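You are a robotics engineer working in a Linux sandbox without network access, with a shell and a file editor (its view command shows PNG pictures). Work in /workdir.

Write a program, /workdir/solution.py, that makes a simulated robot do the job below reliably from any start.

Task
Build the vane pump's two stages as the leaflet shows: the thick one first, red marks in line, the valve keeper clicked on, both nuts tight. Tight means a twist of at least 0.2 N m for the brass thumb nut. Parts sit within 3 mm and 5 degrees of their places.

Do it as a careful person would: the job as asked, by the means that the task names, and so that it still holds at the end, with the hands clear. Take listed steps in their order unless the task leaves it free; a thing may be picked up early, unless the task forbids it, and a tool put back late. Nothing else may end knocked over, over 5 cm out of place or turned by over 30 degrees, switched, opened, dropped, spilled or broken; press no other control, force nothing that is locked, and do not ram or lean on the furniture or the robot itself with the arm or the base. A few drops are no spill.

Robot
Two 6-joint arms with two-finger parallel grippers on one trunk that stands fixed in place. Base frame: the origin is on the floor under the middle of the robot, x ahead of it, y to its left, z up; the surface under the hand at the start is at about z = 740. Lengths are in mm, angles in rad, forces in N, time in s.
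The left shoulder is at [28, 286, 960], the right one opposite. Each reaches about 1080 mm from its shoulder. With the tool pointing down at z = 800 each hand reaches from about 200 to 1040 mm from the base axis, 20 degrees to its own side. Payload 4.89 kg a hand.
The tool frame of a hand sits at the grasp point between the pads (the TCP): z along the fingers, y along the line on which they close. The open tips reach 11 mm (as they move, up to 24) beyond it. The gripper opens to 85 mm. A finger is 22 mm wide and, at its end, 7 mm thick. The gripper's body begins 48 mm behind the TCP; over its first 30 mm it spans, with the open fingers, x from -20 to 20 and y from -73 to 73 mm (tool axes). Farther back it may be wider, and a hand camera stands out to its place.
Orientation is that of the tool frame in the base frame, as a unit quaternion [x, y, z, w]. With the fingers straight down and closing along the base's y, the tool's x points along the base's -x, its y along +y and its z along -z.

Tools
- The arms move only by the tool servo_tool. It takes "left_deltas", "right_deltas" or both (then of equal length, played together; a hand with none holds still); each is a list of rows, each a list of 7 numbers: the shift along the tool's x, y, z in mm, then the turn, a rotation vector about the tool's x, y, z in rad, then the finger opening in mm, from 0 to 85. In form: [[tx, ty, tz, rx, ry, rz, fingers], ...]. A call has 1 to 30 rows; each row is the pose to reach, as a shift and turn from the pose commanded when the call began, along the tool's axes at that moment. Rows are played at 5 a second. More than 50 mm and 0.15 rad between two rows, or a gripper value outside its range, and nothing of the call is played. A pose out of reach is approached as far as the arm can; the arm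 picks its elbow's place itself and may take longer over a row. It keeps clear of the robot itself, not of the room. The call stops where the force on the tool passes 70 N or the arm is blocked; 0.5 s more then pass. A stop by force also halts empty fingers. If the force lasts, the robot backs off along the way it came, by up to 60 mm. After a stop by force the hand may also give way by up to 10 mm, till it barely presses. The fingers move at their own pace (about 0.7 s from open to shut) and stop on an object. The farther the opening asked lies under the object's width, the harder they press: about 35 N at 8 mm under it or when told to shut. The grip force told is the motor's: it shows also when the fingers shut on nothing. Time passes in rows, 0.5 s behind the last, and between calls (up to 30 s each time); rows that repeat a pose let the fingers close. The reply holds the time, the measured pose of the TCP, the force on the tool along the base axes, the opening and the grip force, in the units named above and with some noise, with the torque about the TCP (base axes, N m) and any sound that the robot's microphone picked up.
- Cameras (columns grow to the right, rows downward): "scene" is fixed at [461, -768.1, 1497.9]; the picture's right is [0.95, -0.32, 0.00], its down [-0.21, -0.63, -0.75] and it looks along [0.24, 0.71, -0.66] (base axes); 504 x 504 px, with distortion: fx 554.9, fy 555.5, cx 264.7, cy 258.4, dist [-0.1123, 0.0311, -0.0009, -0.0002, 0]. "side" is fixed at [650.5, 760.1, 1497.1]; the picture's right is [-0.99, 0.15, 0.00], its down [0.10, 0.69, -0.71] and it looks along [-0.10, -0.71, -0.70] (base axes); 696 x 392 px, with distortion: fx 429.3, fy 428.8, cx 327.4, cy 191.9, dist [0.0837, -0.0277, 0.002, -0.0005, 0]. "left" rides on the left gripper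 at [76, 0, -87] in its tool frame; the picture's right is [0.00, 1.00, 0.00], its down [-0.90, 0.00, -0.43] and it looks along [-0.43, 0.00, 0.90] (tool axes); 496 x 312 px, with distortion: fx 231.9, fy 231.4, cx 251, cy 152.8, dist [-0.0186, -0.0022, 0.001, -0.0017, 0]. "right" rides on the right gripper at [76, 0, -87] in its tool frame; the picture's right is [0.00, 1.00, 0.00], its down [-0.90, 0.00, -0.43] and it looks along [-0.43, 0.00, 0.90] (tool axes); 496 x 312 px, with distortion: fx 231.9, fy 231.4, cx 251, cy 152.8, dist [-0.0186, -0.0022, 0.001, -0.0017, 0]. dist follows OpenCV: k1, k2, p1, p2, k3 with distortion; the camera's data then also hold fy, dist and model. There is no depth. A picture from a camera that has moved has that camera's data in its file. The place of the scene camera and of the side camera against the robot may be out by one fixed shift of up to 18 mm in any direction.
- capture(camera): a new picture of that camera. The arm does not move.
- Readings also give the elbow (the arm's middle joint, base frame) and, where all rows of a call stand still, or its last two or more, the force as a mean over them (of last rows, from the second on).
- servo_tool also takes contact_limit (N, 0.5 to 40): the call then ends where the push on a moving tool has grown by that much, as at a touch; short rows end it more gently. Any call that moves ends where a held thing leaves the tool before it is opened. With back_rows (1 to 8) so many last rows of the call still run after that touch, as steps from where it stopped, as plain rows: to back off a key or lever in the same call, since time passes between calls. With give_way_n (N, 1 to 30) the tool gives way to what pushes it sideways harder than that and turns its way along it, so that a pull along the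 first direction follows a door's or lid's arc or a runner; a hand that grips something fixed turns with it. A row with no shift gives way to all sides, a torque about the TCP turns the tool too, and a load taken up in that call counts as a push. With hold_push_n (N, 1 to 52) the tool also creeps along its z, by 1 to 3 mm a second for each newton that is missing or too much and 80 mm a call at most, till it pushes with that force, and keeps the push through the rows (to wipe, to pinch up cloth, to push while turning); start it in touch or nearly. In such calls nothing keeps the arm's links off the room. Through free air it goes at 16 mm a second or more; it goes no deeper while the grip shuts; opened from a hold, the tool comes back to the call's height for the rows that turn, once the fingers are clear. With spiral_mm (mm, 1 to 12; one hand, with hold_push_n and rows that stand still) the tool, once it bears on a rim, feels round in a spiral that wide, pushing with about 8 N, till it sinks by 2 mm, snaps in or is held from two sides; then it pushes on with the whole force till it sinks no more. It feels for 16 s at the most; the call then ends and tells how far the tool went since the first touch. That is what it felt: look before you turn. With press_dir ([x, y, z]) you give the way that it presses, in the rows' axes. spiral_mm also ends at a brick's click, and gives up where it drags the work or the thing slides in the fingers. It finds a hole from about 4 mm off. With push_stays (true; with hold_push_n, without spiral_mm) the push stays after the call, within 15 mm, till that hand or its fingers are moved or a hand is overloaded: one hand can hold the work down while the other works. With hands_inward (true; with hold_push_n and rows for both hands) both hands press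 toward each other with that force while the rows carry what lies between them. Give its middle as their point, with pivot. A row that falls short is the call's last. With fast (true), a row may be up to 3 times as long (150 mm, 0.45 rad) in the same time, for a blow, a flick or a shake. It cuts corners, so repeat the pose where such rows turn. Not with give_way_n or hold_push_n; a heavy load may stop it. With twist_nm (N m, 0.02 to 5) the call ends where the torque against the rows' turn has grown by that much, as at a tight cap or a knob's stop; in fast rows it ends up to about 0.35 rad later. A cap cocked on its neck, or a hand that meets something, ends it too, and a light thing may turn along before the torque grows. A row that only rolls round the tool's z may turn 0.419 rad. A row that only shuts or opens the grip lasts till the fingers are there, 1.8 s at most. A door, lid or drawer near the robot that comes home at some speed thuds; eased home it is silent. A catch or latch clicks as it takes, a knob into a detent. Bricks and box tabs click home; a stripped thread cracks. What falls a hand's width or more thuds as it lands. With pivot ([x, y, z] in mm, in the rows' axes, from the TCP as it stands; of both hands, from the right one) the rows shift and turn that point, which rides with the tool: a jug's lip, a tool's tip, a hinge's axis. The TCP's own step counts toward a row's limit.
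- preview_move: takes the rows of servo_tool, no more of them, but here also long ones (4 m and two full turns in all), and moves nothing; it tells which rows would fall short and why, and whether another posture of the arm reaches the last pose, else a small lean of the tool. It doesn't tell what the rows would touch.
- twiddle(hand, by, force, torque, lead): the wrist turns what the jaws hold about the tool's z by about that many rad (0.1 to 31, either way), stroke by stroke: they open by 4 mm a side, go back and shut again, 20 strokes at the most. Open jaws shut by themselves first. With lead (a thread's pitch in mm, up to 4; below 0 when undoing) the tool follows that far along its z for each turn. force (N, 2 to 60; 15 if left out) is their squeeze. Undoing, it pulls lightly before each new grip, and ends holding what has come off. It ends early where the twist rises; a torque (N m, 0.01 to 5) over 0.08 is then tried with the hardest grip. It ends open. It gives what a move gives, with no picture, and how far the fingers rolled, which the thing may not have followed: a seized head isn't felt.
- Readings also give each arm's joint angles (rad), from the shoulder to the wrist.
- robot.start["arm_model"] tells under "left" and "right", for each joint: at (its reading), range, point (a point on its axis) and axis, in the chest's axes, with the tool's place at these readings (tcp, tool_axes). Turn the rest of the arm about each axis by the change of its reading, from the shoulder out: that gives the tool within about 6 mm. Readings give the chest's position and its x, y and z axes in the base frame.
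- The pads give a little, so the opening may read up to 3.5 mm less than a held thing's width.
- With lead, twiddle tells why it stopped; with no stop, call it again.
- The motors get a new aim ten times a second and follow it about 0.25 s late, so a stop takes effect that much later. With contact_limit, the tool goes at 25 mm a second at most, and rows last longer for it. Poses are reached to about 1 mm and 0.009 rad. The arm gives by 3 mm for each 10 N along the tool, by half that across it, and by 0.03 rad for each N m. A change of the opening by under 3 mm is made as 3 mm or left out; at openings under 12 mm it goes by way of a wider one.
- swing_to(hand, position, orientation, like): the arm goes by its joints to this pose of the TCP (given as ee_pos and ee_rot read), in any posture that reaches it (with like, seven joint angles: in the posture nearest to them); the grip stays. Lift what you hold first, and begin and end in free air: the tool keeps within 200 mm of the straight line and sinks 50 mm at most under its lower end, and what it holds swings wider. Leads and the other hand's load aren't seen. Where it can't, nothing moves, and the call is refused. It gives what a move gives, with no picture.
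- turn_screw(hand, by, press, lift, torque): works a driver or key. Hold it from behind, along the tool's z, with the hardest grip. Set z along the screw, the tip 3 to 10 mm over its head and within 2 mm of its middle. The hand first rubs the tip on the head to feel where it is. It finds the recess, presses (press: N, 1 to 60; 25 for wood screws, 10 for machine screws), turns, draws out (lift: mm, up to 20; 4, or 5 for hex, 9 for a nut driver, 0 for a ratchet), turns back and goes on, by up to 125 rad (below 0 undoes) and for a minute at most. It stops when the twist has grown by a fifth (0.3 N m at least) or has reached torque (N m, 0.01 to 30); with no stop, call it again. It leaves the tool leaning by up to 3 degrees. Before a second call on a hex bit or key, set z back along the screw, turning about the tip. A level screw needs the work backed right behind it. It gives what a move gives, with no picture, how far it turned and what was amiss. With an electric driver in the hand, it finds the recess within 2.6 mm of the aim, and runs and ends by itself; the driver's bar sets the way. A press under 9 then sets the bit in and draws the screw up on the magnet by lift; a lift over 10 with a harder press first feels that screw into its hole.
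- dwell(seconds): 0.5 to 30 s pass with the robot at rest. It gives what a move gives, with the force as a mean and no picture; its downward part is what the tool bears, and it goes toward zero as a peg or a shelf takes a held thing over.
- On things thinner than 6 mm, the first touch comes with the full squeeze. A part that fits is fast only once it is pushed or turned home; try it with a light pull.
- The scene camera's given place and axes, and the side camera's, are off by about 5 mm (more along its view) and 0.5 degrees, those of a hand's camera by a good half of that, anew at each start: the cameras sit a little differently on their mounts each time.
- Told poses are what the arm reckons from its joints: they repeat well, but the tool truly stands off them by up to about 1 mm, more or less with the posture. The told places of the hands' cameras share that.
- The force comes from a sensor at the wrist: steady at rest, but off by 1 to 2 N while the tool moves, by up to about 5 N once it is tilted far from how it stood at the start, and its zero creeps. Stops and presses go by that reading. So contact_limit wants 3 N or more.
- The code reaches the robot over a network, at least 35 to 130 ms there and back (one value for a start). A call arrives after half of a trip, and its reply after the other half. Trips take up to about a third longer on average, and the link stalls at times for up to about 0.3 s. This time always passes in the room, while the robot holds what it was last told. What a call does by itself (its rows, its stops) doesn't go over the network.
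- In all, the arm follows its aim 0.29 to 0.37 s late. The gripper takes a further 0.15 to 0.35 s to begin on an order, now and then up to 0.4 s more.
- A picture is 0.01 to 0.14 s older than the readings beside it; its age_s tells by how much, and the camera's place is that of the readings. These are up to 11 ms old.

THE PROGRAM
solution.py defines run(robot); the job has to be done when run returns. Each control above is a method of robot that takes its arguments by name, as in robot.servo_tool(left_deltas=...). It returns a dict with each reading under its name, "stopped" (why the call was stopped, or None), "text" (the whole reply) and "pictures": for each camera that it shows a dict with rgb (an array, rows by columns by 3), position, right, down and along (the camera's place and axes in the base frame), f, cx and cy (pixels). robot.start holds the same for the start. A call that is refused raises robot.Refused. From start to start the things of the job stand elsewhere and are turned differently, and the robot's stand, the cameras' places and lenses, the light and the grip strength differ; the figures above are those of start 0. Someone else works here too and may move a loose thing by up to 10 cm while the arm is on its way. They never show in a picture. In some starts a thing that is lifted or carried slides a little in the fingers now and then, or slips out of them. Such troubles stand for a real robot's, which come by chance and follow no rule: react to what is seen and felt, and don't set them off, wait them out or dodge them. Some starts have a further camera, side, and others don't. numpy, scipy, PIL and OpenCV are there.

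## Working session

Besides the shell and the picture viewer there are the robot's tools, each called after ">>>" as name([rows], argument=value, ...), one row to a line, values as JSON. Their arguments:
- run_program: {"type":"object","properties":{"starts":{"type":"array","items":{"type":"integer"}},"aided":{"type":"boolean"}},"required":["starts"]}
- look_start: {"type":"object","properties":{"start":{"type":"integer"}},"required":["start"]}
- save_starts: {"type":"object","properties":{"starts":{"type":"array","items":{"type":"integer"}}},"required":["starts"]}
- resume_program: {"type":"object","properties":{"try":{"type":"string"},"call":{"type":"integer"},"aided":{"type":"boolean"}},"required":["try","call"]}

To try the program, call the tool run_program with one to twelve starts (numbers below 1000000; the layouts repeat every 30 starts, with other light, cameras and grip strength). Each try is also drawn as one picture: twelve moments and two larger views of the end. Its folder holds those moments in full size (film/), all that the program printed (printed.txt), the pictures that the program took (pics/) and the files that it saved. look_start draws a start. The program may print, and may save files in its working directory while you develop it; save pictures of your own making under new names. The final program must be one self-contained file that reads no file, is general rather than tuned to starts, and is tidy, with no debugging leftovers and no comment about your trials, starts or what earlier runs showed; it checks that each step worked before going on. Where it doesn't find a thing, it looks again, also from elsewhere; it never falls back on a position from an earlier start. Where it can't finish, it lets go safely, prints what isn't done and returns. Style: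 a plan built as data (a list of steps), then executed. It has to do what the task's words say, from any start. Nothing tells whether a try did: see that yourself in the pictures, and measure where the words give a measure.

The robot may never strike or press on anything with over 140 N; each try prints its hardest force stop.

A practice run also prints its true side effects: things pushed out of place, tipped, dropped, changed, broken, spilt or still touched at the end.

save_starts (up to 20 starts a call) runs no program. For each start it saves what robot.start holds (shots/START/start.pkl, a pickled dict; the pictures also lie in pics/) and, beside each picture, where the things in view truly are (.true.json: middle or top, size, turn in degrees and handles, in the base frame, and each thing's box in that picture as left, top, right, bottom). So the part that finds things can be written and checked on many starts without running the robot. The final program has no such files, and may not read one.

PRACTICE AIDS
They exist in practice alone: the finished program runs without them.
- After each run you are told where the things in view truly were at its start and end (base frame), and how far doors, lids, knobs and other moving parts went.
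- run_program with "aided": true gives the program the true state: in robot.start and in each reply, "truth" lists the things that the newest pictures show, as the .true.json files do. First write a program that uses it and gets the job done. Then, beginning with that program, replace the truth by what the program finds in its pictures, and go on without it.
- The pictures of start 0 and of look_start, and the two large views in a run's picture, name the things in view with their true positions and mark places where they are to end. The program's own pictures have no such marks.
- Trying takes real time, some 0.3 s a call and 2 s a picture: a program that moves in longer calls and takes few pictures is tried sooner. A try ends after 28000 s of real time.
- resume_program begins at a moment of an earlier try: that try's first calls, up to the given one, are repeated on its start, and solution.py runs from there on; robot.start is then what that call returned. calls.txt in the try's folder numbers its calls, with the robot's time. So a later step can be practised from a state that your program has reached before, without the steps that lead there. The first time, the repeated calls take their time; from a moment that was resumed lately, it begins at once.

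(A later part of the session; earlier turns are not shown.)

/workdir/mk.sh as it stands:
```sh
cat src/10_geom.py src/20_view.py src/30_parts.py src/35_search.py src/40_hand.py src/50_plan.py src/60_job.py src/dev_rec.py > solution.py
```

```bash
cd /workdir && cat src/40_hand.py src/50_plan.py; sed -n 1,330p src/60_job.py
```

```text
# ---------------------------------------------------------------- the arms

CAMERA = shift(76.3, 0, -87.3) @ turn(-0.445 * Y) @ turn(np.pi / 2 * Z)


class Posture(NamedTuple):
    """The way from shoulder to wrist, the arm's heading, the last joint's angle and the places of the wrist's joints."""
    stretch: float
    heading: float
    roll: float
    joints: np.ndarray


class Slipped(Exception):
    """The part has left the fingers."""


class Hand:
    """One arm with its gripper and its camera."""

    def __init__(self, robot, side):
        self.robot, self.side = robot, side
        self.sign = 1 if side == "left" else -1
        self.root = np.add(robot.start["chest position"], robot.start["arm_model"][side]["point"][0])
        self.mount, self.frame = np.eye(4), np.eye(4)
        self.held = None
        self.read(robot.start)
        self.asked = min(self.opening, 85.0)
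        self.rest = shift(350, 450 * self.sign, 1050) @ DOWN

    def read(self, reply, aim=None):
        """Takes in a reply. The pose aimed at is finer than the reading, as long as the two agree."""
        side = self.side
        self.reply = reply
        self.pose = shift(*reply[f"{side}_ee_pos"])
        self.pose[:3, :3] = Rotation.from_quat(reply[f"{side}_ee_rot"]).as_matrix()
        self.pose = self.frame @ self.pose
        if aim is not None and np.less(apart(aim, self.pose), (2, 0.015)).all():
            self.pose = aim
        self.opening = reply[f"{side}_grip_width"]
        self.force = np.array(reply.get(f"{side}_mean force", reply[f"{side}_ft_force"]))
        if self.held and self.opening < self.asked + 2:
            self.held = None
            raise Slipped
        return reply

    @property
    def place(self):
        return self.pose[:3, 3]

    def posture(self, pose):
        """What a tool pose asks of the arm."""
        wrist = carry(pose, -242 * Z) - self.root
        heading = np.arctan2(wrist[1], wrist[0]) + self.sign * np.arcsin(min(1, 133.5 / norm(wrist[:2])))
        across = np.array([-np.sin(heading), np.cos(heading), 0])
        outward = unit(np.cross(pose[:3, 2], across))
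        knuckle = wrist - 100 * outward
        forearm = knuckle - across * (wrist @ across)
        roll = np.arctan2(np.cross(outward, pose[:3, 0]) @ pose[:3, 2], -outward @ pose[:3, 0])
        return Posture(norm(forearm), heading, roll, self.root + [wrist, knuckle, forearm])

    def reaches(self, pose):
        posture = self.posture(pose)
        return 230 < posture.stretch < 802 and abs(posture.roll) < 2.85 and posture.joints[:, 2].min() > TABLE + 100

    def play(self, poses, opening=None, **options):
        """One servo call through the given poses."""
        self.asked = self.asked if opening is None else float(np.clip(opening, 0, 85))
        steps = [inv(self.pose) @ pose for pose in poses]
        rows = [[*step[:3, 3].tolist(), *turn_of(step).tolist(), self.asked] for step in steps]
        reply = self.robot.servo_tool(**{f"{self.side}_deltas": rows}, **options)
        return self.read(reply, None if reply["stopped"] or "hold_push_n" in options else poses[-1])

    def line(self, start, goal, stride):
        """Poses along a straight line; the tool turns the way that keeps the last joint in its range."""
        before, after = self.posture(start), self.posture(goal)
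        swing = after.heading + after.roll - before.heading - before.roll
        rest = turn_of(inv(turn(swing * Z) @ start) @ goal)
        way = goal[:3, 3] - start[:3, 3]
        count = int(max(norm(way) / stride, (abs(swing) + norm(rest)) / 0.135)) + 1
        poses = []
        for share in np.arange(1, count + 1) / count:
            pose = turn(share * swing * Z) @ start @ turn(share * rest)
            pose[:3, 3] = start[:3, 3] + share * way
            poses.append(pose)
        return poses

    def move(self, *goals, opening=None, stride=40.0, rest=1, **options):
        """Goes through the goals in straight lines. Tells why it stopped short, or None."""
        poses = [self.pose]
        for goal in goals:
            poses += self.line(poses[-1], goal, stride)
        poses = poses[1:] + poses[-1:] * rest
        while poses:
            turned = np.cumsum([norm(turn_of(inv(a) @ b)) for a, b in zip([self.pose] + poses, poses)])
            count = min(30, (turned < 2.4).sum())
            stopped = self.play(poses[:count], opening, **options)["stopped"]
            if stopped:
                return stopped
            poses = poses[count:]
        return None

    def grip(self, opening):
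        self.play([self.pose] * 3, opening)

    def look(self):
        view = View(self, self.robot.capture(camera=self.side)["pictures"][self.side])
        self.pose = view.tool
        return view


# ---------------------------------------------------------------- the plan

class Grip(NamedTuple):
    """How a part is held: its width between the pads and the tips' place over its foot."""
    width: float
    tips: float
    aside: float = 0.0
    lean: float = 0.0


GRIPS = {
    THICK_STATOR: Grip(58, 15), THIN_STATOR: Grip(58, 6), MIDDLE_PLATE: Grip(58, 2), END_PLATE: Grip(58, 2),
    THICK_ROTOR: Grip(35.5, 17), THIN_ROTOR: Grip(35.5, 9),
    LONG_VANE: Grip(5, 17, 3.2, -0.035), SHORT_VANE: Grip(5, 9, 3.2, -0.035),
    VALVE: Grip(12, 4), KEEPER: Grip(14, 3), SLEEVE: Grip(14, 12), BAFFLE: Grip(44, -0.5),
    NUT: Grip(25.5, 5), STRAINER: Grip(22, 23),
}


class Step(NamedTuple):
    """A part, its seat in the pump's frame, the height where it meets its guide, and what finishes it.

    The hand brings it to short mm over the seat. It rests there, or, in a stator's bore, slides the rest.
    """
    kind: Kind
    seat: tuple
    entry: float
    short: float = 0.0
    finish: str = None


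PLAN = [
    Step(THICK_STATOR, (0, 0, 28), STUD_TOP),
    Step(THICK_ROTOR, (0, SHAFT_Y, 28), SHAFT_TOP, 10.5),
    Step(LONG_VANE, (14.3, SHAFT_Y, 28), 54, 11),
    Step(LONG_VANE, (-14.3, SHAFT_Y, 28), 54, 11),
    Step(MIDDLE_PLATE, (0, 0, 54), STUD_TOP),
    Step(THIN_STATOR, (0, 0, 64), STUD_TOP),
    Step(THIN_ROTOR, (0, SHAFT_Y, 64), SHAFT_TOP, 10.5),
    Step(SHORT_VANE, (14.3, SHAFT_Y, 64), 82, 11),
    Step(SHORT_VANE, (-14.3, SHAFT_Y, 64), 82, 11),
    Step(END_PLATE, (0, 0, 82), STUD_TOP),
    Step(VALVE, (0, PIN_Y, 94), 112),
    Step(KEEPER, (0, PIN_Y, 105), 112, 2, "click"),
    Step(SLEEVE, (STUD, 0, 94), STUD_TOP),
    Step(SLEEVE, (-STUD, 0, 94), STUD_TOP),
    Step(BAFFLE, (0, 0, 120), STUD_TOP),
    Step(NUT, (STUD, 0, 124), STUD_TOP, 6, "tighten"),
    Step(NUT, (-STUD, 0, 124), STUD_TOP, 6, "tighten"),
    Step(STRAINER, (PORT_X, 0, 10), 30),
]
TWIST, PITCH = 0.3, 1.0


# ---------------------------------------------------------------- getting about

class Stuck(Exception):
    """The work can't go on."""


class Bench:
    """The two hands, what is known to stand on the table, and the ways round it."""

    def __init__(self, robot):
        self.robot = robot
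        self.hands = [Hand(robot, side) for side in ("left", "right")]
        self.busy = self.hands[0]
        self.pump = self.leaflet = None
        self.holders, self.fitted, self.stock = [], [], []

    @property
    def fixtures(self):
        return [body for body in (self.pump, self.leaflet, *self.holders, *self.fitted) if body]

    def obstacles(self, but=None):
        return self.fixtures + [part.body for part in self.stock if part is not but]

    @property
    def decks(self):
        """The level faces on which a part may come to lie, each as a body of its own."""
        stack = [body for body in self.fitted if body.shape.radius > 40]
        loose = [part.body for part in self.stock if part.kind.shape.radius > 40 and part.body.pose[2, 2] > 0.99]
        return [Body(Shape((solid,)), body.pose) for body in (self.pump, *self.holders, *stack[-1:], *loose)
                for solid in body.shape.solids if min(solid.a, solid.b) > 7]

    def hands_for(self, place):
        """Both hands, first the one on whose side of the pump a place lies; near the middle, the one at work."""
        return self.hands if place[1] + 40 * self.busy.sign > self.pump.pose[1, 3] else self.hands[::-1]

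    def clearance(self, hand, pose):
        """The tool's height at which the hand and its load pass over the loose parts and the studs."""
        points = Body(gripper(round(hand.opening)), pose).skin
        if hand.held:
            points = np.vstack([points, carry(pose, hand.held.skin)])
        over_pump = norm(points[:, :2] - self.pump.pose[:2, 3], axis=1) < 90 if self.pump else True
        return pose[2, 3] + (TABLE + np.where(over_pump, STUD_TOP + 12, 48 if hand.held else 88) - points[:, 2]).max()

    def hop(self, hand, corners):
        """Poses through the corners, raised as far as what lies under them asks."""
        poses = corners[:1] + [pose for a, b in zip(corners, corners[1:]) for pose in hand.line(a, b, 35)]
        needs = np.array([self.clearance(hand, pose) for pose in poses])
        needs = np.maximum(needs[:-1], needs[1:])
        needs[0], needs[-1] = max(needs[0], corners[0][2, 3]), max(needs[-1], corners[-1][2, 3])
        heights = np.minimum(np.maximum.accumulate(needs), np.maximum.accumulate(needs[::-1])[::-1])
        way = [corners[0]]
        for start, end, height in zip(poses, poses[1:], heights):
            way += [at_height(start, height)] * int(abs(height - way[-1][2, 3]) > 6) + [at_height(end, height)]
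        return way[1:]

    def route(self, hand, goal):
        """Up, across and down; round the leaflet where that is in the way."""
        detours = [[]]
        for back in (80, 160, 260):
            inward = [shift(-back) @ pose for pose in (hand.pose, goal)]
            detours += [inward[:1], inward[1:], inward]

        def room(way):
            if any(not 230 < hand.posture(pose).stretch < 812 for pose in way[:-1]):
                return -1
            return min([15] + [Body(gripper(85), pose).gap([self.leaflet], 15) for pose in way[1:-1] if self.leaflet])

        ways, rooms = [], []
        for detour in detours:
            ways.append(self.hop(hand, [hand.pose, *detour, goal]))
            rooms.append(room(ways[-1]))
            if rooms[-1] >= 15:
                break
        return ways[np.argmax(rooms)] + [goal]

    def park(self, hand):
        if apart(hand.pose, hand.rest)[0] > 20:
            hand.move(*self.route(hand, hand.rest))

    def travel(self, hand, goal, opening=None):
        """Brings a hand to a pose in free air, with the other one out of the way. Tells whether it got there."""
        self.park(next(other for other in self.hands if other is not hand))
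        self.busy = hand
        for _ in range(2):
            low = self.clearance(hand, hand.pose) - hand.place[2]
            if opening is not None and opening > hand.opening + 3 and low > 0:
                hand.move(raised(hand.pose, low), rest=0)
            if not hand.move(*self.route(hand, goal), opening=opening, rest=2):
                break
            hand.move(raised(hand.pose, 40))
        return np.less(apart(hand.pose, goal), (4, 0.04)).all()

    def can_stand(self, hand, pose):
        return hand.reaches(pose) and Body(gripper(85), pose).gap(self.fixtures, 12) >= 12

    def look_from(self, hand, pose):
        self.travel(hand, pose, 85)
        return hand.look()

    def can_see(self, hand, pose, points):
        hidden = [body.hides(points + Z, carry(pose, CAMERA[:3, 3])) for body in self.fixtures]
        return np.any(hidden, axis=0).mean() < 0.25 and self.can_stand(hand, pose)


# ---------------------------------------------------------------- finding things

SURE = 0.35
HIGH_STANDS = [placed(0, 0, height, yaw) @ shift(*offset) @ DOWN for height in (90, 150) for yaw in (0, 0.8, -0.8, 1.6, -1.6)
               for offset in ((0, 65), (0, -65), (55, 0), (-70, 0))]
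LOW_STANDS = [placed(0, 0, height, yaw) @ shift(80 - height) @ turn(-0.6 * Y) @ DOWN for height in (55, 90)
              for yaw in (-2.3, -0.8, 0.8, 2.3, 1.6, 0, -1.6)]


class Lookout(Bench):
    """Finds the pump and the loose parts."""

    def __init__(self, robot):
        super().__init__(robot)
        self.overview, self.blanks = [], []

    def find_pump(self):
        views = [View(hand, self.robot.start["pictures"][hand.side]) for hand in self.hands]
        for hand, x, y in ((None, 0, 0), *((hand, x, 120 * hand.sign) for x in (560, 700) for hand in self.hands)):
            if hand:
                views = [self.look_from(hand, shift(x, y, 1070) @ DOWN)]
            fits = [(match([view], body), body) for guess in search(views, PUMP, TABLE, (650, 0), (350, 450), 2)
                    for view in views for body in [refine([view], guess, reaches=(5, 4, 3, 2, 1.5))]]
            merit, pump = max(fits, key=lambda fit: fit[0])
            if merit > 0.33:
                self.pump = pump
                return self.find_leaflet(views)
        raise Stuck("the pump's base was not found")

    def find_leaflet(self, views):
        margin = search(views, MARGIN, TABLE, carry(self.pump.pose, 200 * Y)[:2], (100, 200), 1)[0].pose
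        if margin[:3, 1] @ self.pump.pose[:3, 1] < 0:
            margin = margin @ turn(np.pi * Z)
        self.leaflet = Body(LEAFLET, margin @ shift(0, -5) @ turn(-0.49 * X))

    def calibrate(self, hand, first):
        """Learns the camera's mount from the pump's base, and makes the arms agree on where that is."""
        x, y = self.pump.pose[:2, 3]
        views = [self.look_from(hand, placed(x, y, TABLE + 175, yaw) @ turn(lean * Y) @ DOWN)
                 for yaw, lean in ((0, 0), (0, 0.45), (0, -0.6), (np.pi / 2, 0), (-np.pi / 2, 0))]
        seen = refine(views, self.pump, freedom((5 * X, 5 * Y, Z), (0.1 * Z,)),
                      reaches=(10, 8, 6, 4, 3, 2, 1.5, 1.5, 1.2), calibrate=True)
        if match(views, seen) < 0.4:
            raise Stuck(f"the {hand.side} camera does not show the pump's base well")
        if first:
            self.pump = Body(seen.shape, at_height(seen.pose, TABLE))
        hand.frame = self.pump.pose @ inv(seen.pose)
        hand.pose = views[-1].tool

    def survey(self, hand, ahead):
        """Views from a grid over the hand's side of the table; where the hand can't stand, from farther back."""
        x, y = self.pump.pose[:2, 3]
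        rows, views = np.arange(x + ahead, 360, -140), []
        for index, aside in enumerate((110, 300) if hand.sign > 0 else (-60, -240, -420)):
            for row in rows[::-(-1) ** index]:
                poses = (shift(row - back, y + aside, TABLE + 195) @ DOWN for back in (0, 30, 60))
                pose = next((pose for pose in poses if self.can_stand(hand, pose)), None)
                views += [] if pose is None else [self.look_from(hand, pose)]
        return views

    def get_ready(self):
        """Finds the pump, the leaflet, the loose parts and their holders."""
        self.find_pump()
        views = self.overview
        for hand in self.hands[::-1]:
            self.calibrate(hand, first=not views)
            views += self.survey(hand, 80)
        self.find_leaflet(views)
        middle, span = self.pump.pose[:2, 3] + (10, -50), (320, 540)
        self.holders = [part.body for part in take_stock(views, [VANE_BLOCK], [], self.fixtures, middle, span)[:1]]
        self.stock = take_stock(views, KINDS, self.decks[:1], self.fixtures, middle, span)
        self.holders += [Body(BAFFLE_REST, at_height(part.body.pose, TABLE)) for part in self.stock
                         if part.kind == BAFFLE and part.body.pose[2, 3] > TABLE + 12]
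        log("holders", [b.pose[:3, 3] for b in self.holders], len(self.stock))

    def seek(self, kind, afresh=False):
        """Searches the table for parts of a kind, however they lie, and adds them to the stock.

        It looks for what has changed since the overview; or afresh, from other places, and no finding rules a place out.
        """
        self.robot.note("everywhere", name=kind.name, afresh=afresh)
        if afresh:
            views = [view for hand in self.hands for view in self.survey(hand, 150)]
            self.blanks, taken = [], []
        else:
            earlier = self.overview[::1 if self.busy is self.overview[0].hand else -1]
            views = [self.look_from(view.hand, view.tool) for view in earlier]
            for view, before in zip(views, earlier):
                view.forget(before)
            taken = [part.body for part in self.stock if part.merit > SURE]
        middle = self.pump.pose[:2, 3] + (-50, -50)
        seen = take_stock(views, [kind], self.decks, self.fixtures, middle, (380, 600), True, taken, 0.25 if afresh else 0.12)
        seen = [part for part in seen if all(norm(part.body.middle - blank) > 10 for blank in self.blanks)][:4]
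        log("seek", afresh, [(part.body.middle, round(part.merit, 2), tilt_of(part.body)) for part in seen], truth_all(kind))
        self.stock += seen

    def look_at(self, body, count, stands=HIGH_STANDS):
        """Views of a body from different sides, as many as can be had."""
        views, points = [], body.face
        place = np.array([*body.middle[:2], points[:, 2].mean()])
        for hand, stand in itertools.product(self.hands_for(place), stands):
            pose = shift(*place) @ stand
            sight = unit(carry(pose, CAMERA[:3, 3]) - place)
            if all(norm(sight - unit(view.eye - place)) > 0.35 for view in views) and self.can_see(hand, pose, points):
                views.append(self.look_from(hand, pose))
                if len(views) == count:
                    break
        return views

    def handicaps(self, part):
        """The kinds that a part may be. One whose parts are all known to be elsewhere is least likely."""
        handicaps = {part.kind: 0}
        for kind in KINDS:
            wanted = sum(step.kind == kind for step in PLAN[len(self.fitted):])
            known = sum(other.kind == kind and other.merit > SURE and not overlap(other.body, part.body) for other in self.stock)
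            if wanted and kind.colour == part.kind.colour and 0.7 < kind.shape.radius / part.kind.shape.radius < 1.4:
                handicaps.setdefault(kind, 0.05 if known < wanted else 0.2)
        return handicaps

    def inspect(self, part):
        """Puts what really lies at a part's place into the stock in its stead. Returns it if it is of that kind."""
        self.stock.remove(part)
        self.robot.note("inspect", name=part.kind.name, pose=part.body.pose)
        handicaps = self.handicaps(part)
        views = self.look_at(part.body, 3)
        seen, lead = identify(views, part, handicaps, self.decks, self.fixtures)
        log("inspect", seen.kind.name, round(seen.merit, 2), tilt_of(seen.body), seen.body.middle, "lead", round(lead, 2), truth_of(None, seen.kind, seen.body))
        if seen.merit > 0.2 and lead < 0.15 and seen.kind.shape.radius < 40:
            self.robot.note("closer", name=part.kind.name, pose=seen.body.pose)
            views += self.look_at(seen.body, 4, LOW_STANDS)
            seen, lead = identify(views, seen, handicaps, self.decks, self.fixtures)
            log("inspect", seen.kind.name, round(seen.merit, 2), tilt_of(seen.body), seen.body.middle, "closer", len(views) - 3, round(lead, 2), truth_of(None, seen.kind, seen.body))
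        if seen.merit > 0.3:
            self.stock = [other for other in self.stock if other.kind.colour != seen.kind.colour
                          or other.kind not in handicaps or not overlap(other.body, seen.body)] + [seen]
            if seen.kind == part.kind:
                return seen
        self.blanks.append(part.body.middle)
        return None

    def find(self, kind):
        """A loose part of a kind, seen from close by. Where none is left, the table is searched."""
        for attempt in range(3):
            if attempt:
                self.seek(kind, afresh=attempt > 1)
            while parts := [part for part in self.stock if part.kind == kind]:
                if seen := self.inspect(max(parts, key=lambda part: part.merit)):
                    self.stock = [part for part in self.stock if part.kind != kind or part.merit > 0.3]
                    return seen
        raise Stuck(f"no {kind.name} was found")

    def read_mark(self, part):
        """Turns a stator's frame so that its red mark lies at -y. Tells whether that is sure."""
        plain = []
        for side in sorted((part.body.pose @ spin for spin in part.kind.alike), key=lambda side: -side[0, 1]):
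            level, wall = placed(*side[:3, 3], yaw_of(side)), carry(side, [(x, -29.5, 9) for x in (-12, 0, 12)])
            stands = ((hand, level @ placed(0, -out, height, np.pi / 2 + yaw) @ DOWN) for hand in self.hands_for(side[:3, 3])
                      for out, height in ((70, 110), (40, 90), (110, 190)) for yaw in (0, 0.5, -0.5))
            stand = next((stand for stand in stands if self.can_see(*stand, wall)), None)
            if stand is None:
                continue
            view = self.look_from(*stand)
            seen = judge([view], part.kind, Body(part.kind.shape, side), self.fixtures)
            log("mark", round(seen.merit, 2), round(redness(view, seen.body), 2))
            if seen.merit < 0.3:
                return False
            if redness(view, seen.body) > 0.25:
                part.body = Body(part.kind.shape, side)
                return True
            plain.append(side)
        if len(plain) == 1:
            part.body = Body(part.kind.shape, plain[0] @ turn(np.pi * Z))
        return len(plain) == 1


# ---------------------------------------------------------------- choosing a grip

class Hold(NamedTuple):
    """A way to move a part: the tool in the part's frame, the width gripped, the part's pose before and after."""
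    cost: float
    hand: Hand
    tool: np.ndarray
    width: float
    start: np.ndarray
    end: np.ndarray
    to_seat: bool = False


NO_HOLD = Hold(np.inf, None, None, None, None, None)
SPARE = 8


def pinch(tips, lean, width):
    """The tool's pose with its finger tips at a point, leaning about y; the camera is on the side of -x."""
    return shift(*tips) @ turn(lean * Y) @ DOWN @ shift(0, 0, -tip_reach(width))


def pinch_frames(part):
    """Frames on the part whose y is a line that the fingers can close along, and whose z points up."""
    x, y, z = part.body.pose[:3, :3].T
    if part.kind.shape.solids[0].r == part.kind.shape.solids[0].a and (abs(z[2]) < 0.95 or not part.kind.period):
        x = unit(np.cross(z, Z)) if abs(z[2]) < 0.999 else x
        axes = [turn(spin * z)[:3, :3] @ x for spin in np.arange(6) * np.pi / 6] if abs(z[2]) > 0.95 else [x, z]
    else:
        axes = [x, y, z]
    for axis in (sign * axis for axis in axes if abs(axis[2]) < 0.55 for sign in (1, -1)):
        ahead = unit(np.cross(axis, Z))
        frame = facing(ahead, np.cross(ahead, axis))
        skin = carry(inv(frame), part.body.skin)
        if np.ptp(skin[:, 1]) < 70:
            yield frame @ shift(*(skin.min(0) + skin.max(0)) / 2)


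def bite(skin, lean, aside, tipping):
    """The finger tips' best place on a part, and how far the pads then reach over it.

    The part's skin is given in a pinch frame. The tips clear the floor, also once the part is tipped about y.
    """
    touched = skin[abs(skin[:, 1]) > skin[:, 1].max() - 0.8] * (1, 0, 1)
    patch = touched.min(0) + np.ptp(touched, axis=0) * np.mgrid[0:1:5j, 0:1, 0:1:5j].reshape(3, -1).T
    across, _, back = turn(lean * Y)[:3, :3].T
    steps = np.mgrid[-14:14:0.4, 0:1, -8:14:0.4].reshape(3, -1).T
    tips = patch.mean(0) + aside * X - 3 * back + steps
    depth = np.minimum(11 - abs((patch - tips[:, None]) @ across), (patch - tips[:, None]) @ back).max(1)
```

```bash
cd /workdir && sed -n 331,640p src/60_job.py; cat src/dev_drill.py src/dev_rec.py
```

```text
    for up, margin in ((Z, 0.4), (carry(turn(-tipping * Y), Z), -0.6)):
        depth[tips @ up - 11 * abs(across @ up) < (skin @ up).min() + margin] = -99
    best = np.argmax(depth.clip(None, 5) - 0.1 * norm(steps, axis=1))
    return tips[best], depth[best]


class Planner(Lookout):
    """Chooses the hand and the grip."""

    def __init__(self, robot):
        super().__init__(robot)
        self.misses = []

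    def effort(self, hand, pose, width, others):
        """How little a tool pose is to be liked: it is tight, twists the wrist, points the camera outward or has failed."""
        posture = hand.posture(pose)
        if not (hand.reaches(pose) and hand.reaches(raised(pose, 60))):
            return np.inf
        shut = Body(jaws(round(width)), pose)
        gap = min(Body(gripper(round(width + SPARE)), pose).gap(others, 12), shut.gap(others, 12),
                  min(body.distance(posture.joints, 80) for body in (self.pump, self.leaflet)) - 60)
        tight = max(0, 0.4 - min(gap, shut.skin[:, 2].min() - TABLE))
        outward = pose[:2, 0] @ unit(pose[:2, 3] - (400, self.pump.pose[1, 3]))
        missed = sum(np.less(apart(pose, miss), (5, 0.15)).all() for miss in self.misses)
        return (12 - gap) * 0.3 + 30 * tight + abs(posture.roll) ** 3 / 15 + 0.5 * outward + 20 * missed

    def hand_cost(self, hand, place):
        return 0.02 * max(0, -hand.sign * (place[1] - self.pump.pose[1, 3])) + (hand is not self.busy)

    def plan_fitting(self, part, step):
        """The best hold that takes an upright part straight to its seat."""
        kind, grip, others = part.kind, GRIPS[part.kind], self.obstacles(but=part)
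        starts = [part.body.pose @ spin for spin in kind.turns]
        seats = [self.pump.pose @ shift(*step.seat) @ spin for spin in kind.turns]
        asides = (0, 10, -10, 22, -22) if kind.shape.radius > 40 else (0,)
        ways = sorted((25 * abs(lean) + 0.4 * abs(aside) + 4 * higher + self.hand_cost(hand, part.body.middle), lean, aside, higher, index, flip)
                      for lean in (0, 0.2, -0.2, 0.4, -0.4) for aside in asides for higher in (0, 1, 2)
                      for index, hand in enumerate(self.hands) for flip in (0, np.pi)[:1 + bool(kind.period)])
        best = NO_HOLD
        for cost, lean, aside, higher, index, flip in ways:
            if cost >= min(best.cost, 25):
                break
            hand, tips = self.hands[index], grip.tips + higher + 11 * abs(np.sin(lean))
            if tips - 11 * abs(np.sin(lean)) + max(0, 11 - kind.shape.solids[0].a) * abs(np.sin(lean)) > kind.shape.solids[0].z1 - 2:
                continue
            tool = shift(grip.aside + aside, 0, tips) @ turn((grip.lean + lean) * Y) @ turn(flip * Z) @ pinch((0, 0, 0), 0, grip.width)
            taking = [self.effort(hand, pose @ tool, grip.width, others) for pose in starts]
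            if cost + min(taking) >= best.cost:
                continue
            leaving = [self.effort(hand, raised(pose, step.short) @ tool, grip.width, self.fixtures)
                       if hand.reaches(raised(pose @ tool, STUD_TOP + 12 - step.seat[2])) else np.inf for pose in seats]
            hold = Hold(cost + min(taking) + min(leaving), hand, tool, grip.width, starts[np.argmin(taking)], seats[np.argmin(leaving)], True)
            best = min(best, hold, key=lambda hold: hold.cost)
        return best

    def plan_righting(self, part):
        """The best hold that brings a part into the open and, by a quarter turn at most, nearer to standing upright."""
        others, holds = self.obstacles(but=part), []
        for frame in pinch_frames(part):
            local = Body(part.kind.shape, inv(frame) @ part.body.pose)
            width, needed = np.ptp(local.skin[:, 1]), -np.arctan2(local.pose[0, 2], local.pose[2, 2])
            needed = needed % np.pi if part.kind.reversible else (needed + 2.6) % (2 * np.pi) - 2.6
            ways = [(lean, aside, 0, 8 * abs(lean) + 0.2 * abs(aside)) for lean in (0, 0.4, -0.4) for aside in (0, 7, -7, 14, -14)]
            if needed > 0.2:
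                tipping = min(needed, np.pi / 2)
                ways += [(more - tipping / 3, 0, tipping, 10 * abs(more)) for more in (0, 0.16, -0.16)]
            for lean, aside, tipping, cost in ways:
                tips, depth = bite(local.skin, lean, aside, tipping)
                pose, end = frame @ pinch(tips, lean, width), turn(tipping * Y) @ local.pose
                cost += 35 * (1 - (abs(end[2, 2]) if part.kind.reversible else end[2, 2])) + 6 * max(0, 4.2 - depth) ** 2
                holds += [Hold(cost + self.hand_cost(hand, frame[:3, 3]) + self.effort(hand, pose, width, others), hand,
                               inv(part.body.pose) @ pose, width, part.body.pose, end) for hand in self.hands]
        best = min(holds, key=lambda hold: hold.cost, default=NO_HOLD)
        if best.cost == np.inf:
            return best
        return best._replace(end=self.free_place(best.hand, Body(part.kind.shape, best.end), best.tool, best.width, others, part.body.middle))

    def free_place(self, hand, body, tool, width, others, near):
        """A pose on the open table at which the hand can set a body down that is held and turned like this."""
        level = shift(*-body.middle[:2], TABLE - body.skin[:, 2].min()) @ body.pose
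        spots = [self.pump.pose[:3, 3] + (ahead, aside, 0) for ahead in range(-200, 101, 30) for aside in range(-390, 331, 30)]
        size = norm(body.skin - body.middle, axis=1).max()
        rooms = [min(other.distance(spot + np.outer((3, 10), Z), 200) for other in others) - size for spot in spots]
        costs = [0.02 * norm((spot - near)[:2]) + 0.3 * max(0, 45 - room) + self.hand_cost(hand, spot) for spot, room in zip(spots, rooms)]
        best, least = None, np.inf
        for index in np.argsort(costs)[:25]:
            for yaw in np.arange(12) * np.pi / 6 if costs[index] < least else ():
                pose = placed(*spots[index][:2], 0, yaw) @ level
                heading = hand.posture(pose @ tool).heading
                cost = costs[index] + self.effort(hand, pose @ tool, width, others) + 4 * abs((pose @ tool)[:2, 2] @ (np.cos(heading), np.sin(heading)))
                if cost < least:
                    best, least = pose, cost
        if best is None:
            raise Stuck("no free place is within reach")
        return best

    def plan(self, part, step):
        ready = part.body.pose[2, 2] > 0.7 and (not part.kind.marked or self.read_mark(part))
        hold = self.plan_fitting(part, step) if ready else NO_HOLD
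        if hold.cost > 30:
            righting = self.plan_righting(part)
            hold = righting if righting.cost + 15 < hold.cost else hold
        if hold.cost == np.inf:
            raise Stuck(f"the {part.kind.name} is out of reach")
        log("hold", hold.hand.side, round(hold.cost, 1), "seat" if hold.to_seat else ("to", hold.end[:3, 3], round(hold.end[2, 2], 1)), "width", round(hold.width, 1), "tool", hold.tool[:3, 3], hold.tool[:3, 2].round(2).tolist())
        return hold


# ---------------------------------------------------------------- building

class Builder(Planner):
    """Carries out the steps."""

    def pick_up(self, part, hold):
        """Takes the part, if it is still where it was seen. Tells whether it is in the fingers."""
        hand, kind, goal = hold.hand, part.kind, hold.start @ hold.tool
        up = unit(np.cross(np.cross(goal[:3, 1], Z), goal[:3, 1]))
        over = part.body.skin[:, 2].max() - Body(jaws(round(hold.width)), goal).skin[:, 2].min()
        to_floor, over = over > np.ptp(part.body.skin[:, 2]) - 1, min(over, 15)
        if not self.travel(hand, shift(*up * (over + 28)) @ goal, hold.width + SPARE):
            self.misses.append(goal)
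            return False
        self.robot.note("hover", name=kind.name, pose=hold.start)
        seen = judge([hand.look()], kind, Body(kind.shape, hold.start), self.fixtures, freedom((3 * X, 3 * Y)), (5, 3, 2, 1.5, 1.5))
        log("hover", round(seen.merit, 2), seen.body.middle - part.body.middle)
        if seen.merit < min(0.35, 0.7 * part.merit) or apart(seen.body.pose, hold.start)[0] > 3.5:
            self.misses.append(goal)
            return False
        planned, goal = goal, seen.body.pose @ hold.tool
        hand.move(shift(*up * (over + 4)) @ goal, rest=0)
        hand.move(raised(goal, -1.2 * to_floor), stride=5, contact_limit=4, rest=2)
        self.robot.note("around", name=kind.name, pose=seen.body.pose)
        hand.look()
        if apart(hand.pose, goal)[0] < 2.5:
            hand.grip(hold.width - 9)
            log("grip", hand.opening, "dz", round(hand.place[2] - goal[2, 3], 1), hand.reply[hand.side + "_finger_force"], hand.force)
        else:
            log("descent stopped", hand.place - goal[:3, 3], hand.force)
        if not hand.asked + 2 < hand.opening < hold.width + 3:
            self.misses.append(planned)
            hand.grip(hold.width + SPARE)
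            hand.move(shift(*up * (over + 10)) @ hand.pose)
            return False
        held = inv(hold.tool)
        held[[0, 2], 3] = (inv(hand.pose) @ seen.body.pose)[[0, 2], 3]
        hand.held = Body(kind.shape, held)
        self.stock.remove(part)
        hand.move(raised(hand.pose, 25), stride=10, rest=2)
        self.gauge(hand, kind)
        return True

    def gauge(self, hand, kind):
        """Sees how the part sits in the fingers."""
        self.robot.note("held", name=kind.name, H=hand.held.pose)
        views = [hand.look()]
        x, y, z = hand.pose[:3, :3].T
        body = refine(views, Body(kind.shape, hand.pose @ hand.held.pose), freedom((x, 0.2 * y, 1.5 * Z), (0.02 * y, 0.005 * z)),
                      self.fixtures, (6, 4, 3, 2, 1.5, 1.5))
        held = inv(hand.pose) @ body.pose
        log("gauge", held[:3, 3] - hand.held.pose[:3, 3], np.degrees(turn_of(held @ inv(hand.held.pose))), round(match(views, body, self.fixtures), 2), truth_of(hand, kind, body))
        hand.held = Body(kind.shape, held)

    def put_down(self, hand, kind, pose):
        """Sets the held part on the table."""
        goal = pose @ inv(hand.held.pose)
        self.travel(hand, raised(goal, 14))
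        self.robot.note("down", name=kind.name, H=hand.held.pose)
        hand.look()
        hand.move(raised(goal, -3), stride=3, contact_limit=3.5)
        log("down", hand.place - goal[:3, 3], hand.force, hand.reply["stopped"])
        if kind.reversible and pose[2, 2] < -0.5:
            pose = pose @ shift(0, 0, kind.shape.height) @ DOWN
        self.stock.append(Part(kind, Body(kind.shape, pose), 0.5))
        self.let_go(hand)

    def set_aside(self, hand, kind):
        """Sets the held part down as it is, on the nearest free place."""
        body = Body(kind.shape, hand.pose @ hand.held.pose)
        self.put_down(hand, kind, self.free_place(hand, body, inv(hand.held.pose), hand.opening, self.obstacles(), hand.place))

    def let_go(self, hand):
        hand.held = None
        hand.grip(hand.opening + SPARE)
        hand.move(raised(hand.pose, 32), stride=16)

    def insert(self, hand, step, seat):
        """Brings the held part down its guide. Tells whether it got there."""
        entry = step.entry - step.seat[2]
        for twist in (0, 0.012, -0.012, 0):
            target = seat @ turn(twist * Z)
            if not self.travel(hand, raised(target, STUD_TOP + 12 - step.seat[2]) @ inv(hand.held.pose)):
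                return False
            self.gauge(hand, step.kind)
            goal = raised(target, step.short) @ inv(hand.held.pose)
            hand.move(raised(goal, entry - step.short + 4), stride=15)
            for _ in range(3):
                stopped = hand.move(raised(goal, 0 if step.short > 8 else -2), stride=4, contact_limit=6)
                hand.look()
                left = hand.place[2] - goal[2, 3]
                log("lower", bool(stopped), hand.place - goal[:3, 3], hand.force, heard(hand))
                if left < 1.5:
                    return True
                hand.play([hand.pose] * 3, hold_push_n=10, spiral_mm=3, press_dir=(-hand.pose[2, :3]).tolist())
                hand.look()
                log("spiral", hand.place - goal[:3, 3], hand.force, (hand.reply["stopped"] or "")[28:70])
                if hand.place[2] - goal[2, 3] < 1.5:
                    return True
                if hand.place[2] - goal[2, 3] > left - 1.5:
                    break
                goal = at_height(hand.pose, goal[2, 3])
        return False

    def sits(self, kind, seat):
        """Whether the part is seen on its seat."""
        self.robot.note("placed", name=kind.name, pose=seat)
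        views = self.look_at(Body(kind.shape, seat), 2)
        seen = max((judge(views, kind, Body(kind.shape, raised(seat, height)), self.fixtures, freedom((X, Y, 2 * Z)))
                    for height in (0, 4, 8, 12)), key=lambda seen: seen.merit)
        log("placed", len(views), seen.body.pose[:3, 3] - seat[:3, 3], round(seen.merit, 2), truth_of(None, kind, Body(kind.shape, seat)))
        return seen.merit > 0.2 and apart(seen.body.pose, seat)[0] < 3

    def click(self, hold, step):
        """Presses the keeper home with the shut fingers."""
        hand, goal = hold.hand, hold.end @ pinch(step.kind.shape.height * Z, 0, 0)
        self.travel(hand, raised(goal, 50), 0)
        hand.move(raised(goal, 12), stride=15, rest=2)
        hand.move(raised(goal, -2), stride=3, contact_limit=4)
        clicked = any("snap" in hand.play([hand.pose] * 6, hold_push_n=force)["text"] for force in (30, 36, 44))
        log("press", clicked, hand.place - goal[:3, 3])
        hand.move(raised(hand.pose, 30), stride=10)
        if not clicked:
            raise Stuck("the valve keeper did not click")

    def tighten(self, hold, step):
        """Runs the nut down its stud until the twist is reached."""
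        hand = hold.hand
        goal = hold.end @ pinch((GRIPS[step.kind].tips + step.short) * Z, 0, hold.width)
        self.travel(hand, raised(goal, 25), hold.width + 10)
        hand.move(goal, stride=5, contact_limit=8)
        for _ in range(8):
            reply = hand.read(self.robot.twiddle(hand=hand.side, by=31, lead=PITCH, torque=TWIST))
            hand.asked = min(hand.opening, 85)
            log("twiddle", reply["fingers rolled"], reply["stopped"], hand.place - hold.end[:3, 3], heard(hand))
            if "torque" in (reply["stopped"] or ""):
                break
        hand.move(raised(hand.pose, 32), stride=16)
        if "torque" not in (reply["stopped"] or "") or not self.sits(step.kind, hold.end):
            raise Stuck("a thumb nut did not get tight")

    def fit(self, step):
        """Brings a part to its seat. One that has moved, fallen or slipped is found and taken anew."""
        kind, self.blanks, self.misses = step.kind, [], []
        for _ in range(16):
            part = self.find(kind)
            hold = self.plan(part, step)
            hand = hold.hand
            try:
                if not self.pick_up(part, hold):
                    continue
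                if not hold.to_seat:
                    self.put_down(hand, kind, hold.end)
                    continue
                if not self.insert(hand, step, hold.end):
                    self.set_aside(hand, kind)
                    continue
            except Slipped:
                self.blanks = []
                log("SLIPPED", hand.place)
            place = hand.place
            self.let_go(hand)
            resting = raised(hold.end, step.short if step.finish else 0)
            if hold.to_seat and norm((place - hold.end[:3, 3])[:2]) < 45 and self.sits(kind, resting):
                if step.finish:
                    getattr(self, step.finish)(hold, step)
                self.fitted.append(Body(kind.shape, hold.end))
                return
            self.seek(kind)
        raise Stuck(f"the {kind.name} did not go in")

    def withdraw(self):
        """Sets down what a hand still holds and takes both hands away."""
        for hand in self.hands:
            with suppress(Stuck, Slipped, self.robot.Refused):
                if hand.held:
                    self.set_aside(hand, PLAN[len(self.fitted)].kind)
            with suppress(Slipped, self.robot.Refused):
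                self.park(hand)


def run(robot):
    builder = Builder(robot)
    try:
        builder.get_ready()
        for step in PLAN:
            log("=====", step.kind.name, "call", robot.n)
            builder.fit(step)
        print("The pump is built.")
    except (Stuck, robot.Refused) as trouble:
        print(f"Stopped: {trouble}. Not fitted: {', '.join(step.kind.name for step in PLAN[len(builder.fitted):])}.")
    builder.withdraw()


# ---- development drill: the hand drops parts on purpose, to practise finding them again
_rng = None


class _Done(Exception):
    pass


def _drop(b, hand, step, seat):
    goal = raised(seat, STUD_TOP + 12 - step.seat[2]) @ inv(hand.held.pose)
    b.park(next(other for other in b.hands if other is not hand))
    b.busy = hand
    poses = [hand.pose]
    for corner in b.route(hand, goal):
        poses += hand.line(poses[-1], corner, 40)
    poses = poses[1:]
    k = int(_rng.integers(0, max(1, len(poses) - 1)))
    tilt = _rng.choice([0, _rng.uniform(0.2, 0.5)]) * _rng.choice([-1, 1]) * (step.kind.shape.radius < 40)
    first = max(0, k - 3)
    poses = [pose @ turn(tilt * Y) for pose in poses]
    hand.move(*poses[:first + 1], rest=0)
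    last = poses[first + 1:k + 3] or poses[-1:]
    rows = [[*s[:3, 3].tolist(), *turn_of(s).tolist(), min(85, hand.asked + 16 * (first + 1 + i >= k))] for i, s in enumerate(inv(hand.pose) @ p for p in last)]
    rows += rows[-1:]
    hand.held = None
    hand.read(b.robot.servo_tool(**{f"{hand.side}_deltas": rows}))
    hand.grip(hand.asked)
    hand.move(hand.pose @ turn(-tilt * Y))
    log("DROP row", k, "of", len(poses), "tilt", round(float(tilt), 2))
    raise Slipped


class _Driller(Builder):
    drops = 0
    done = ()

    @property
    def fixtures(self):
        return super().fixtures + list(self.done)

    def insert(self, hand, step, seat):
        if self.drops:
            self.drops -= 1
            _drop(self, hand, step, seat)
        if MODE == "A":
            self.set_aside(hand, step.kind)
            self.done += (self.stock.pop().body,)
            raise _Done
        return super().insert(hand, step, seat)

    def fit(self, step):
        self.drops = int(_rng.random() < CHANCE.get(step.kind.name, 0))
        if MODE == "B":
            return super().fit(step)
        try:
            if self.drops:
                super().fit(step)
        except _Done:
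            log("DRILL OK", step.kind.name)
        except Stuck as trouble:
            log("DRILL FAILED", step.kind.name, trouble, truth_all(step.kind))
            self.withdraw()


Builder = _Driller
_run2 = run


def run(robot):
    global _rng
    _rng = np.random.default_rng([SEED, int(robot.start["pictures"]["left"]["rgb"].sum())])
    _run2(robot)


# ---- development recorder
import pickle as _pickle


class _Rec:
    def __init__(self, robot):
        self._r, self.start, self.Refused, self.n = robot, robot.start, robot.Refused, 0
        self._f = open("rec.pkl", "wb")
        self._put("start", {}, robot.start)

    def _put(self, name, kw, reply):
        r = dict(reply)
        r["pictures"] = {k: dict(p, rgb=cv2.imencode(".png", p["rgb"])[1]) for k, p in reply.get("pictures", {}).items()}
        _pickle.dump((name, kw, r), self._f)
        self._f.flush()

    def note(self, label, **kw):
        _pickle.dump(("note", dict(kw, label=label), {}), self._f)

    def __getattr__(self, name):
        fn = getattr(self._r, name)

        def call(**kw):
            reply = fn(**kw)
            self.n += 1
            if 'truth' in reply: _last['truth'] = reply['truth']
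            if name == 'servo_tool' and ((reply['stopped'] and 'contact_limit' not in kw and 'hold_push_n' not in kw) or 'heard' in reply['text']): log('  !', self.n, reply['stopped'], [l for l in reply['text'].split('\n') if l.startswith('heard')])
            self._put(name, kw, reply)
            return reply
        return call


_run = run


def run(robot):
    _run(_Rec(robot))


_logf = open("log.txt", "w")


def log(*a):
    def nice(x):
        if isinstance(x, np.ndarray): return np.round(x, 1).tolist()
        if isinstance(x, (list, tuple)): return [nice(y) for y in x]
        return float(x) if isinstance(x, np.floating) else x
    print(*[nice(x) for x in a], file=_logf, flush=True)


def tilt_of(body):
    return round(float(np.degrees(np.arccos(np.clip(body.pose[2, 2], -1, 1)))))


def truth_all(kind):
    return "TRUE", [(t["centre"], t["tilt"]) for t in _last.get("truth") or [] if kind.name in t["name"]]


def heard(hand):
    return [l for l in hand.reply["text"].split("\n") if l.startswith("heard")]


def truth_of(hand, kind, body):
    r = _last.get("truth") or []
    r = [t for t in r if kind.name.split()[-1] in t["name"]]
    if not r:
        return ""
    mid = carry(body.pose, [0, 0, kind.shape.height / 2])
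    t = min(r, key=lambda t: norm(t["centre"] - mid))
    return f"TRUE {np.round(t['centre'] - mid, 1).tolist()} yaw {round(float(np.degrees(wrap(np.radians(t['yaw']) - yaw_of(body.pose)))))} tilt {t['tilt']}"


_last = {}
```

```bash
cd /workdir && cat t23.py dev.py sm.sh fl.sh rt.py mkset.py; ls sets
```

```text
import sys, numpy as np, solution as S, cv2, time
from dev import *
for D in all_sets('020'):
    job=D['job']; V=D['first']; views=V[5:14]+V[19:]
    T={ (t['name'],tuple(t['centre'])):t for v in V for t in v.truth}
    st=S.take_stock(views,S.KINDS,[job.pump],job.fixtures,job.pump.pose[:2,3]+(10,-50),(320,540))
    print(D['cases'][0]['run'],len(V),len(st))
    used=set()
    for k,t in T.items():
        p=min(st,key=lambda p:np.linalg.norm(p.body.middle[:2]-t['centre'][:2])); used.add(p)
        if np.linalg.norm(p.body.middle[:2]-t['centre'][:2])>4 or p.kind.name not in t['name']: print('  missed',t['name'],t['centre'],p.kind.name,round(p.merit,2),p.body.middle.round())
    print('  others',[(p.kind.name[-6:],round(float(p.merit),2),p.body.middle.round().tolist()) for p in st if p not in used])
import pickle, cv2, numpy as np, glob
from lib import grid, save
def load(run):
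    run=(glob.glob(f'/workdir/runs/{run}')+glob.glob(f'/workdir/runs/{run}*'))[0]; out=[]
    with open(run+'/rec.pkl','rb') as f:
        while True:
            try: n,kw,r=pickle.load(f)
            except (EOFError,pickle.UnpicklingError): break
            for p in r.get('pictures',{}).values(): p['rgb']=cv2.imdecode(p['rgb'],1)
            out.append((n,kw,r))
    return out
class Fake:
    def __init__(s,start): s.start=start
def overlay(v,bodies,size=110,s=3,ctr=None,others=(),gain=1):
    im=cv2.resize(np.clip(v.rgb*float(gain),0,255).astype(np.uint8),None,fx=s,fy=s,interpolation=cv2.INTER_CUBIC)
    for b,col in zip(bodies,[(255,0,0),(0,255,0),(0,255,255)]*20):
        for u,w in v.project(v.edges(b,others)[0]): cv2.circle(im,(int(((u+.5)*s-.5)*8),int(((w+.5)*s-.5)*8)),6,col,-1,cv2.LINE_AA,3)
    c=v.project(bodies[0].middle) if ctr is None else ctr
    return cv2.getRectSubPix(im,(int(size*s),int(size*s)),(float(c[0]*s),float(c[1]*s)))

def dataset(run):
    """hands, calibration views, survey views"""
    import solution as S
    R=load(run); st=R[0][2]
    H={s:S.Hand(Fake(st),s) for s in('left','right')}
    first=[S.View(H[s],st['pictures'][s]) for s in H]
    V={'calib':[],'survey':[]}; T={}; lab=None
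    for n,kw,r in R[1:]:
        if n=='note': lab=kw['label']
        elif n=='capture': V.setdefault(lab,[]).append(S.View(H[kw['camera']],r['pictures'][kw['camera']]))
        elif n=='servo_tool':
            for h in H.values(): h.read(r)
        for t in r.get('truth',[]): T[(t['name'],tuple(t['centre']))]=t
    return H,first,V,list(T.values())

def surveys():
    C=pickle.load(open('/workdir/calib.pkl','rb'))
    for run in sorted({k[0] for k in C}):
        H,first,V,T=dataset(run)
        for s,h in H.items(): h.mount,h.frame,pump=C[run,s]
        yield run,H,first,V,T,pump

def noted(run):
    """(note, view) pairs with the hands calibrated as in the run"""
    import solution as S
    R=load(run); H={s:S.Hand(Fake(R[0][2]),s) for s in('left','right')}
    out=[]; note=None; cal={'left':[],'right':[]}; job=S.Builder(Fake(R[0][2])); job.hands=list(H.values()); job.find_pump()
    for n,kw,r in R[1:]:
        if n=='note': note=kw
        elif n=='capture':
            h=H[kw['camera']]; v=S.View(h,r['pictures'][h.side]); v.truth=r.get('truth',[]); cal[h.side].append(v)
            if len(cal[h.side])==5:
                it=iter(cal[h.side]); job.look_from=lambda *a: next(it); job.calibrate(h,h.side=='right')
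            if note: out.append((note,v)); note=None
        else:
            for h in H.values(): h.read(r)
    return job,out

def views_of(run):
    """job (calibrated as in the run) and every view, with its call number and truth"""
    import solution as S
    R=load(run); H={s:S.Hand(Fake(R[0][2]),s) for s in('left','right')}
    out=[]; note=None; cal={'left':[],'right':[]}; job=S.Builder(Fake(R[0][2])); job.hands=list(H.values()); job.find_pump(); k=0
    for n,kw,r in R[1:]:
        if n=='note': note=kw; continue
        k+=1
        if n=='capture':
            h=H[kw['camera']]; v=S.View(h,r['pictures'][h.side]); v.truth=r.get('truth',[]); v.n=k; v.note=note; note=None; cal[h.side].append(v); out.append(v)
            if len(cal[h.side])==5:
                it=iter(cal[h.side]); job.look_from=lambda *a: next(it); job.calibrate(h,h.side=='right')
        else:
            for h in H.values(): h.read(r)
    return job,out

class _H: pass
def load_set(run):
    import solution as S
    D=pickle.load(open(f'/workdir/sets/{run}.pkl','rb')); H={}
    for s,(m,f) in D['hands'].items(): H[s]=_H(); H[s].mount,H[s].frame,H[s].side=m,f,s
    def un(p):
        v=S.View.__new__(S.View); v.__dict__.update(p); v.hand=H[p['side']]; v.rgb=cv2.imdecode(p['rgb'],1); return v
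    for c in D['cases']: c['views']=[un(p) for p in c['views']]; c['kind']=[k for k in S.KINDS if k.name==c['name']][0]
    D['first']=[un(p) for p in D['first']]
    job=S.Builder.__new__(S.Builder); job.pump=S.Body(S.PUMP.shape,D['pump']); job.leaflet=S.Body(S.LEAFLET,D['leaflet'])
    job.holders=[S.Body(S.VANE_BLOCK.shape,p) for p in D['block']]; job.fitted=[]; job.stock=[]; job.blanks=[]; job.misses=[]
    D['job']=job
    return D
def all_sets(pat):
    for f in sorted(glob.glob(f'/workdir/sets/{pat}*.pkl')): yield load_set(f.split('/')[-1][:-4])
def true_near(c,p,r=12):
    T=[t for t in c['truth'] if np.linalg.norm(np.array(t['centre'])-p)<r]
    return min(T,key=lambda t:np.linalg.norm(np.array(t['centre'])-p)) if T else None
# summary of a run's logs: only what is out of the ordinary
for d in runs/$1_start*; do echo "#### $d: $(tail -1 $d/printed.txt | cut -c1-110)"; awk '/^=====/{h=$0; p=0; next} /SLIPPED|DROP|seek|descent stopped|\[.to.,/ { if(!p) print h; p=1 } p && !/^(gauge|grip|lower|spiral|twiddle|press|mark|  !)/' $d/log.txt | cut -c1-${2:-190} | head -${3:-40}; done
# fl.sh RUN START "name" [lines] : the log of the drill steps of a part
awk -v n="$3" '/^=====/{p=index($0,n)>0} p' runs/$1_start$2/log.txt | cut -c1-${5:-150} | head -${4:-30}
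# righting moves of a run: what was tried and what came of it
import sys,re,glob
for f in sorted(glob.glob(f'runs/{sys.argv[1]}_start*/log.txt')):
    L=open(f).read().split('\n'); last=None; out=[]
    for i,l in enumerate(L):
        if l.startswith('inspect'): last=l
        if l.startswith('hold') and "'to'" in l:
            res=[]
            for m in L[i+1:]:
                if m.startswith('grip'): res.append('grip '+m.split()[1])
                elif m.startswith('descent'): res.append('desc '+m.split(']')[0].split()[-1])
                elif m.startswith('down'): res.append('down '+m.split(']')[0].split()[-1])
                elif m.startswith('SLIP'): res.append('SLIP')
                elif m.startswith('inspect'): res.append('-> '+' '.join(re.search(r'(\d\.\d+) (\d+) \[',m).groups())+(' T'+m.split()[-1] if 'TRUE' in m else '')); break
                elif m.startswith(('=====','DRILL')): break
            name=re.match(r'inspect (.*?) (\d\.\d+) (\d+) ',last).groups()
            err=re.search(r'TRUE \[(.*?)\]',last); err=max(abs(float(x)) for x in err.group(1).split(',')) if err else 0
            if err>8: continue
            w=l.split()
            out.append(f"{name[0][-8:]:8} {name[1]} t{name[2]}/{last.split()[-1] if 'TRUE' in last else '?'} c{w[2]} up{re.search(r'\], (\S+)\] width',l).group(1)} w{re.search(r'width (\S+)',l).group(1)} {' '.join(res)}")
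    seen={}
    for o in out:
        k=o[:8]; seen[k]=seen.get(k,0)+1
        if seen[k]<=int(sys.argv[2]): print(f.split('/')[1][-2:],o)
# collects the inspect / seek views of runs with their truth into sets/RUN.pkl
import sys, glob, os, pickle, numpy as np, solution as S
from dev import *
os.makedirs('sets',exist_ok=True)
for d in sorted(glob.glob(f'runs/{sys.argv[1]}_start*')):
    run=d.split('/')[1]
    job,V=views_of(run); cases=[]; cur=None
    for v in V:
        if v.note:
            cur=dict(v.note,views=[],run=run,n=v.n) if v.note['label'] in('inspect','seek','everywhere','placed') else None
            if cur: cases.append(cur)
        if cur: cur['views'].append(v)
    first=[v for v in V if v.n<min(c['n'] for c in cases)]
    keep=[]; seen={}
    for c in cases:
        c['views']=c['views'][:{'inspect':3,'seek':6,'placed':2}.get(c['label'],99)]
        c['truth']=c['views'][-1].truth
        key=(c['label'],c['name'],tuple(np.round((c['pose'][:3,3] if 'pose' in c else c.get('place',np.zeros(3)))/12)))
        seen[key]=seen.get(key,0)+1
        if seen[key]<=2: keep.append(c)
    job.find_leaflet(first[5:])
    hold=[p.body.pose for p in S.take_stock(first,[S.VANE_BLOCK],[],job.fixtures,job.pump.pose[:2,3]+(10,-50),(320,540))[:1]]
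    def pack(v): return dict(side=v.hand.side,rgb=cv2.imencode('.png',v.rgb)[1],told=v.told,opening=v.opening,focal=v.focal,centre=v.centre,dist=v.dist,n=v.n,truth=v.truth)
    for c in keep: c['views']=[pack(v) for v in c['views']]
    pickle.dump(dict(cases=keep,first=[pack(v) for v in first],pump=job.pump.pose,leaflet=job.leaflet.pose,block=hold,hands={h.side:(h.mount,h.frame) for h in job.hands}),open(f'sets/{run}.pkl','wb'))
    print(run,len(keep))
020_start15.pkl
020_start17.pkl
020_start18.pkl
020_start20.pkl
020_start21.pkl
020_start22.pkl
```

```bash
cd /workdir && sh mk.sh && time python t23.py
```

```text
020_start15 25 19
  others [('stator', 0.26, [464.0, -413.0, 749.0]), ('mb nut', 0.78, [549.0, -106.0, 749.0]), ('mb nut', 0.76, [465.0, -240.0, 748.0])]
020_start17 25 18
  others [('mb nut', 0.74, [815.0, -189.0, 748.0]), ('mb nut', 0.73, [792.0, -401.0, 748.0])]
020_start18 25 18
  others [('mb nut', 0.74, [710.0, -322.0, 748.0]), ('mb nut', 0.7, [764.0, -429.0, 748.0])]
020_start20 25 18
  others [('mb nut', 0.77, [516.0, -379.0, 748.0]), ('mb nut', 0.74, [456.0, -35.0, 749.0])]
020_start21 25 18
  others [('mb nut', 0.76, [891.0, 53.0, 748.0]), ('mb nut', 0.73, [720.0, -323.0, 748.0])]
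020_start22 25 18
  others [('mb nut', 0.74, [606.0, -420.0, 748.0]), ('mb nut', 0.69, [519.0, -401.0, 747.0])]
real	2m51.259s
user	2m51.351s
sys	0m1.261s
```

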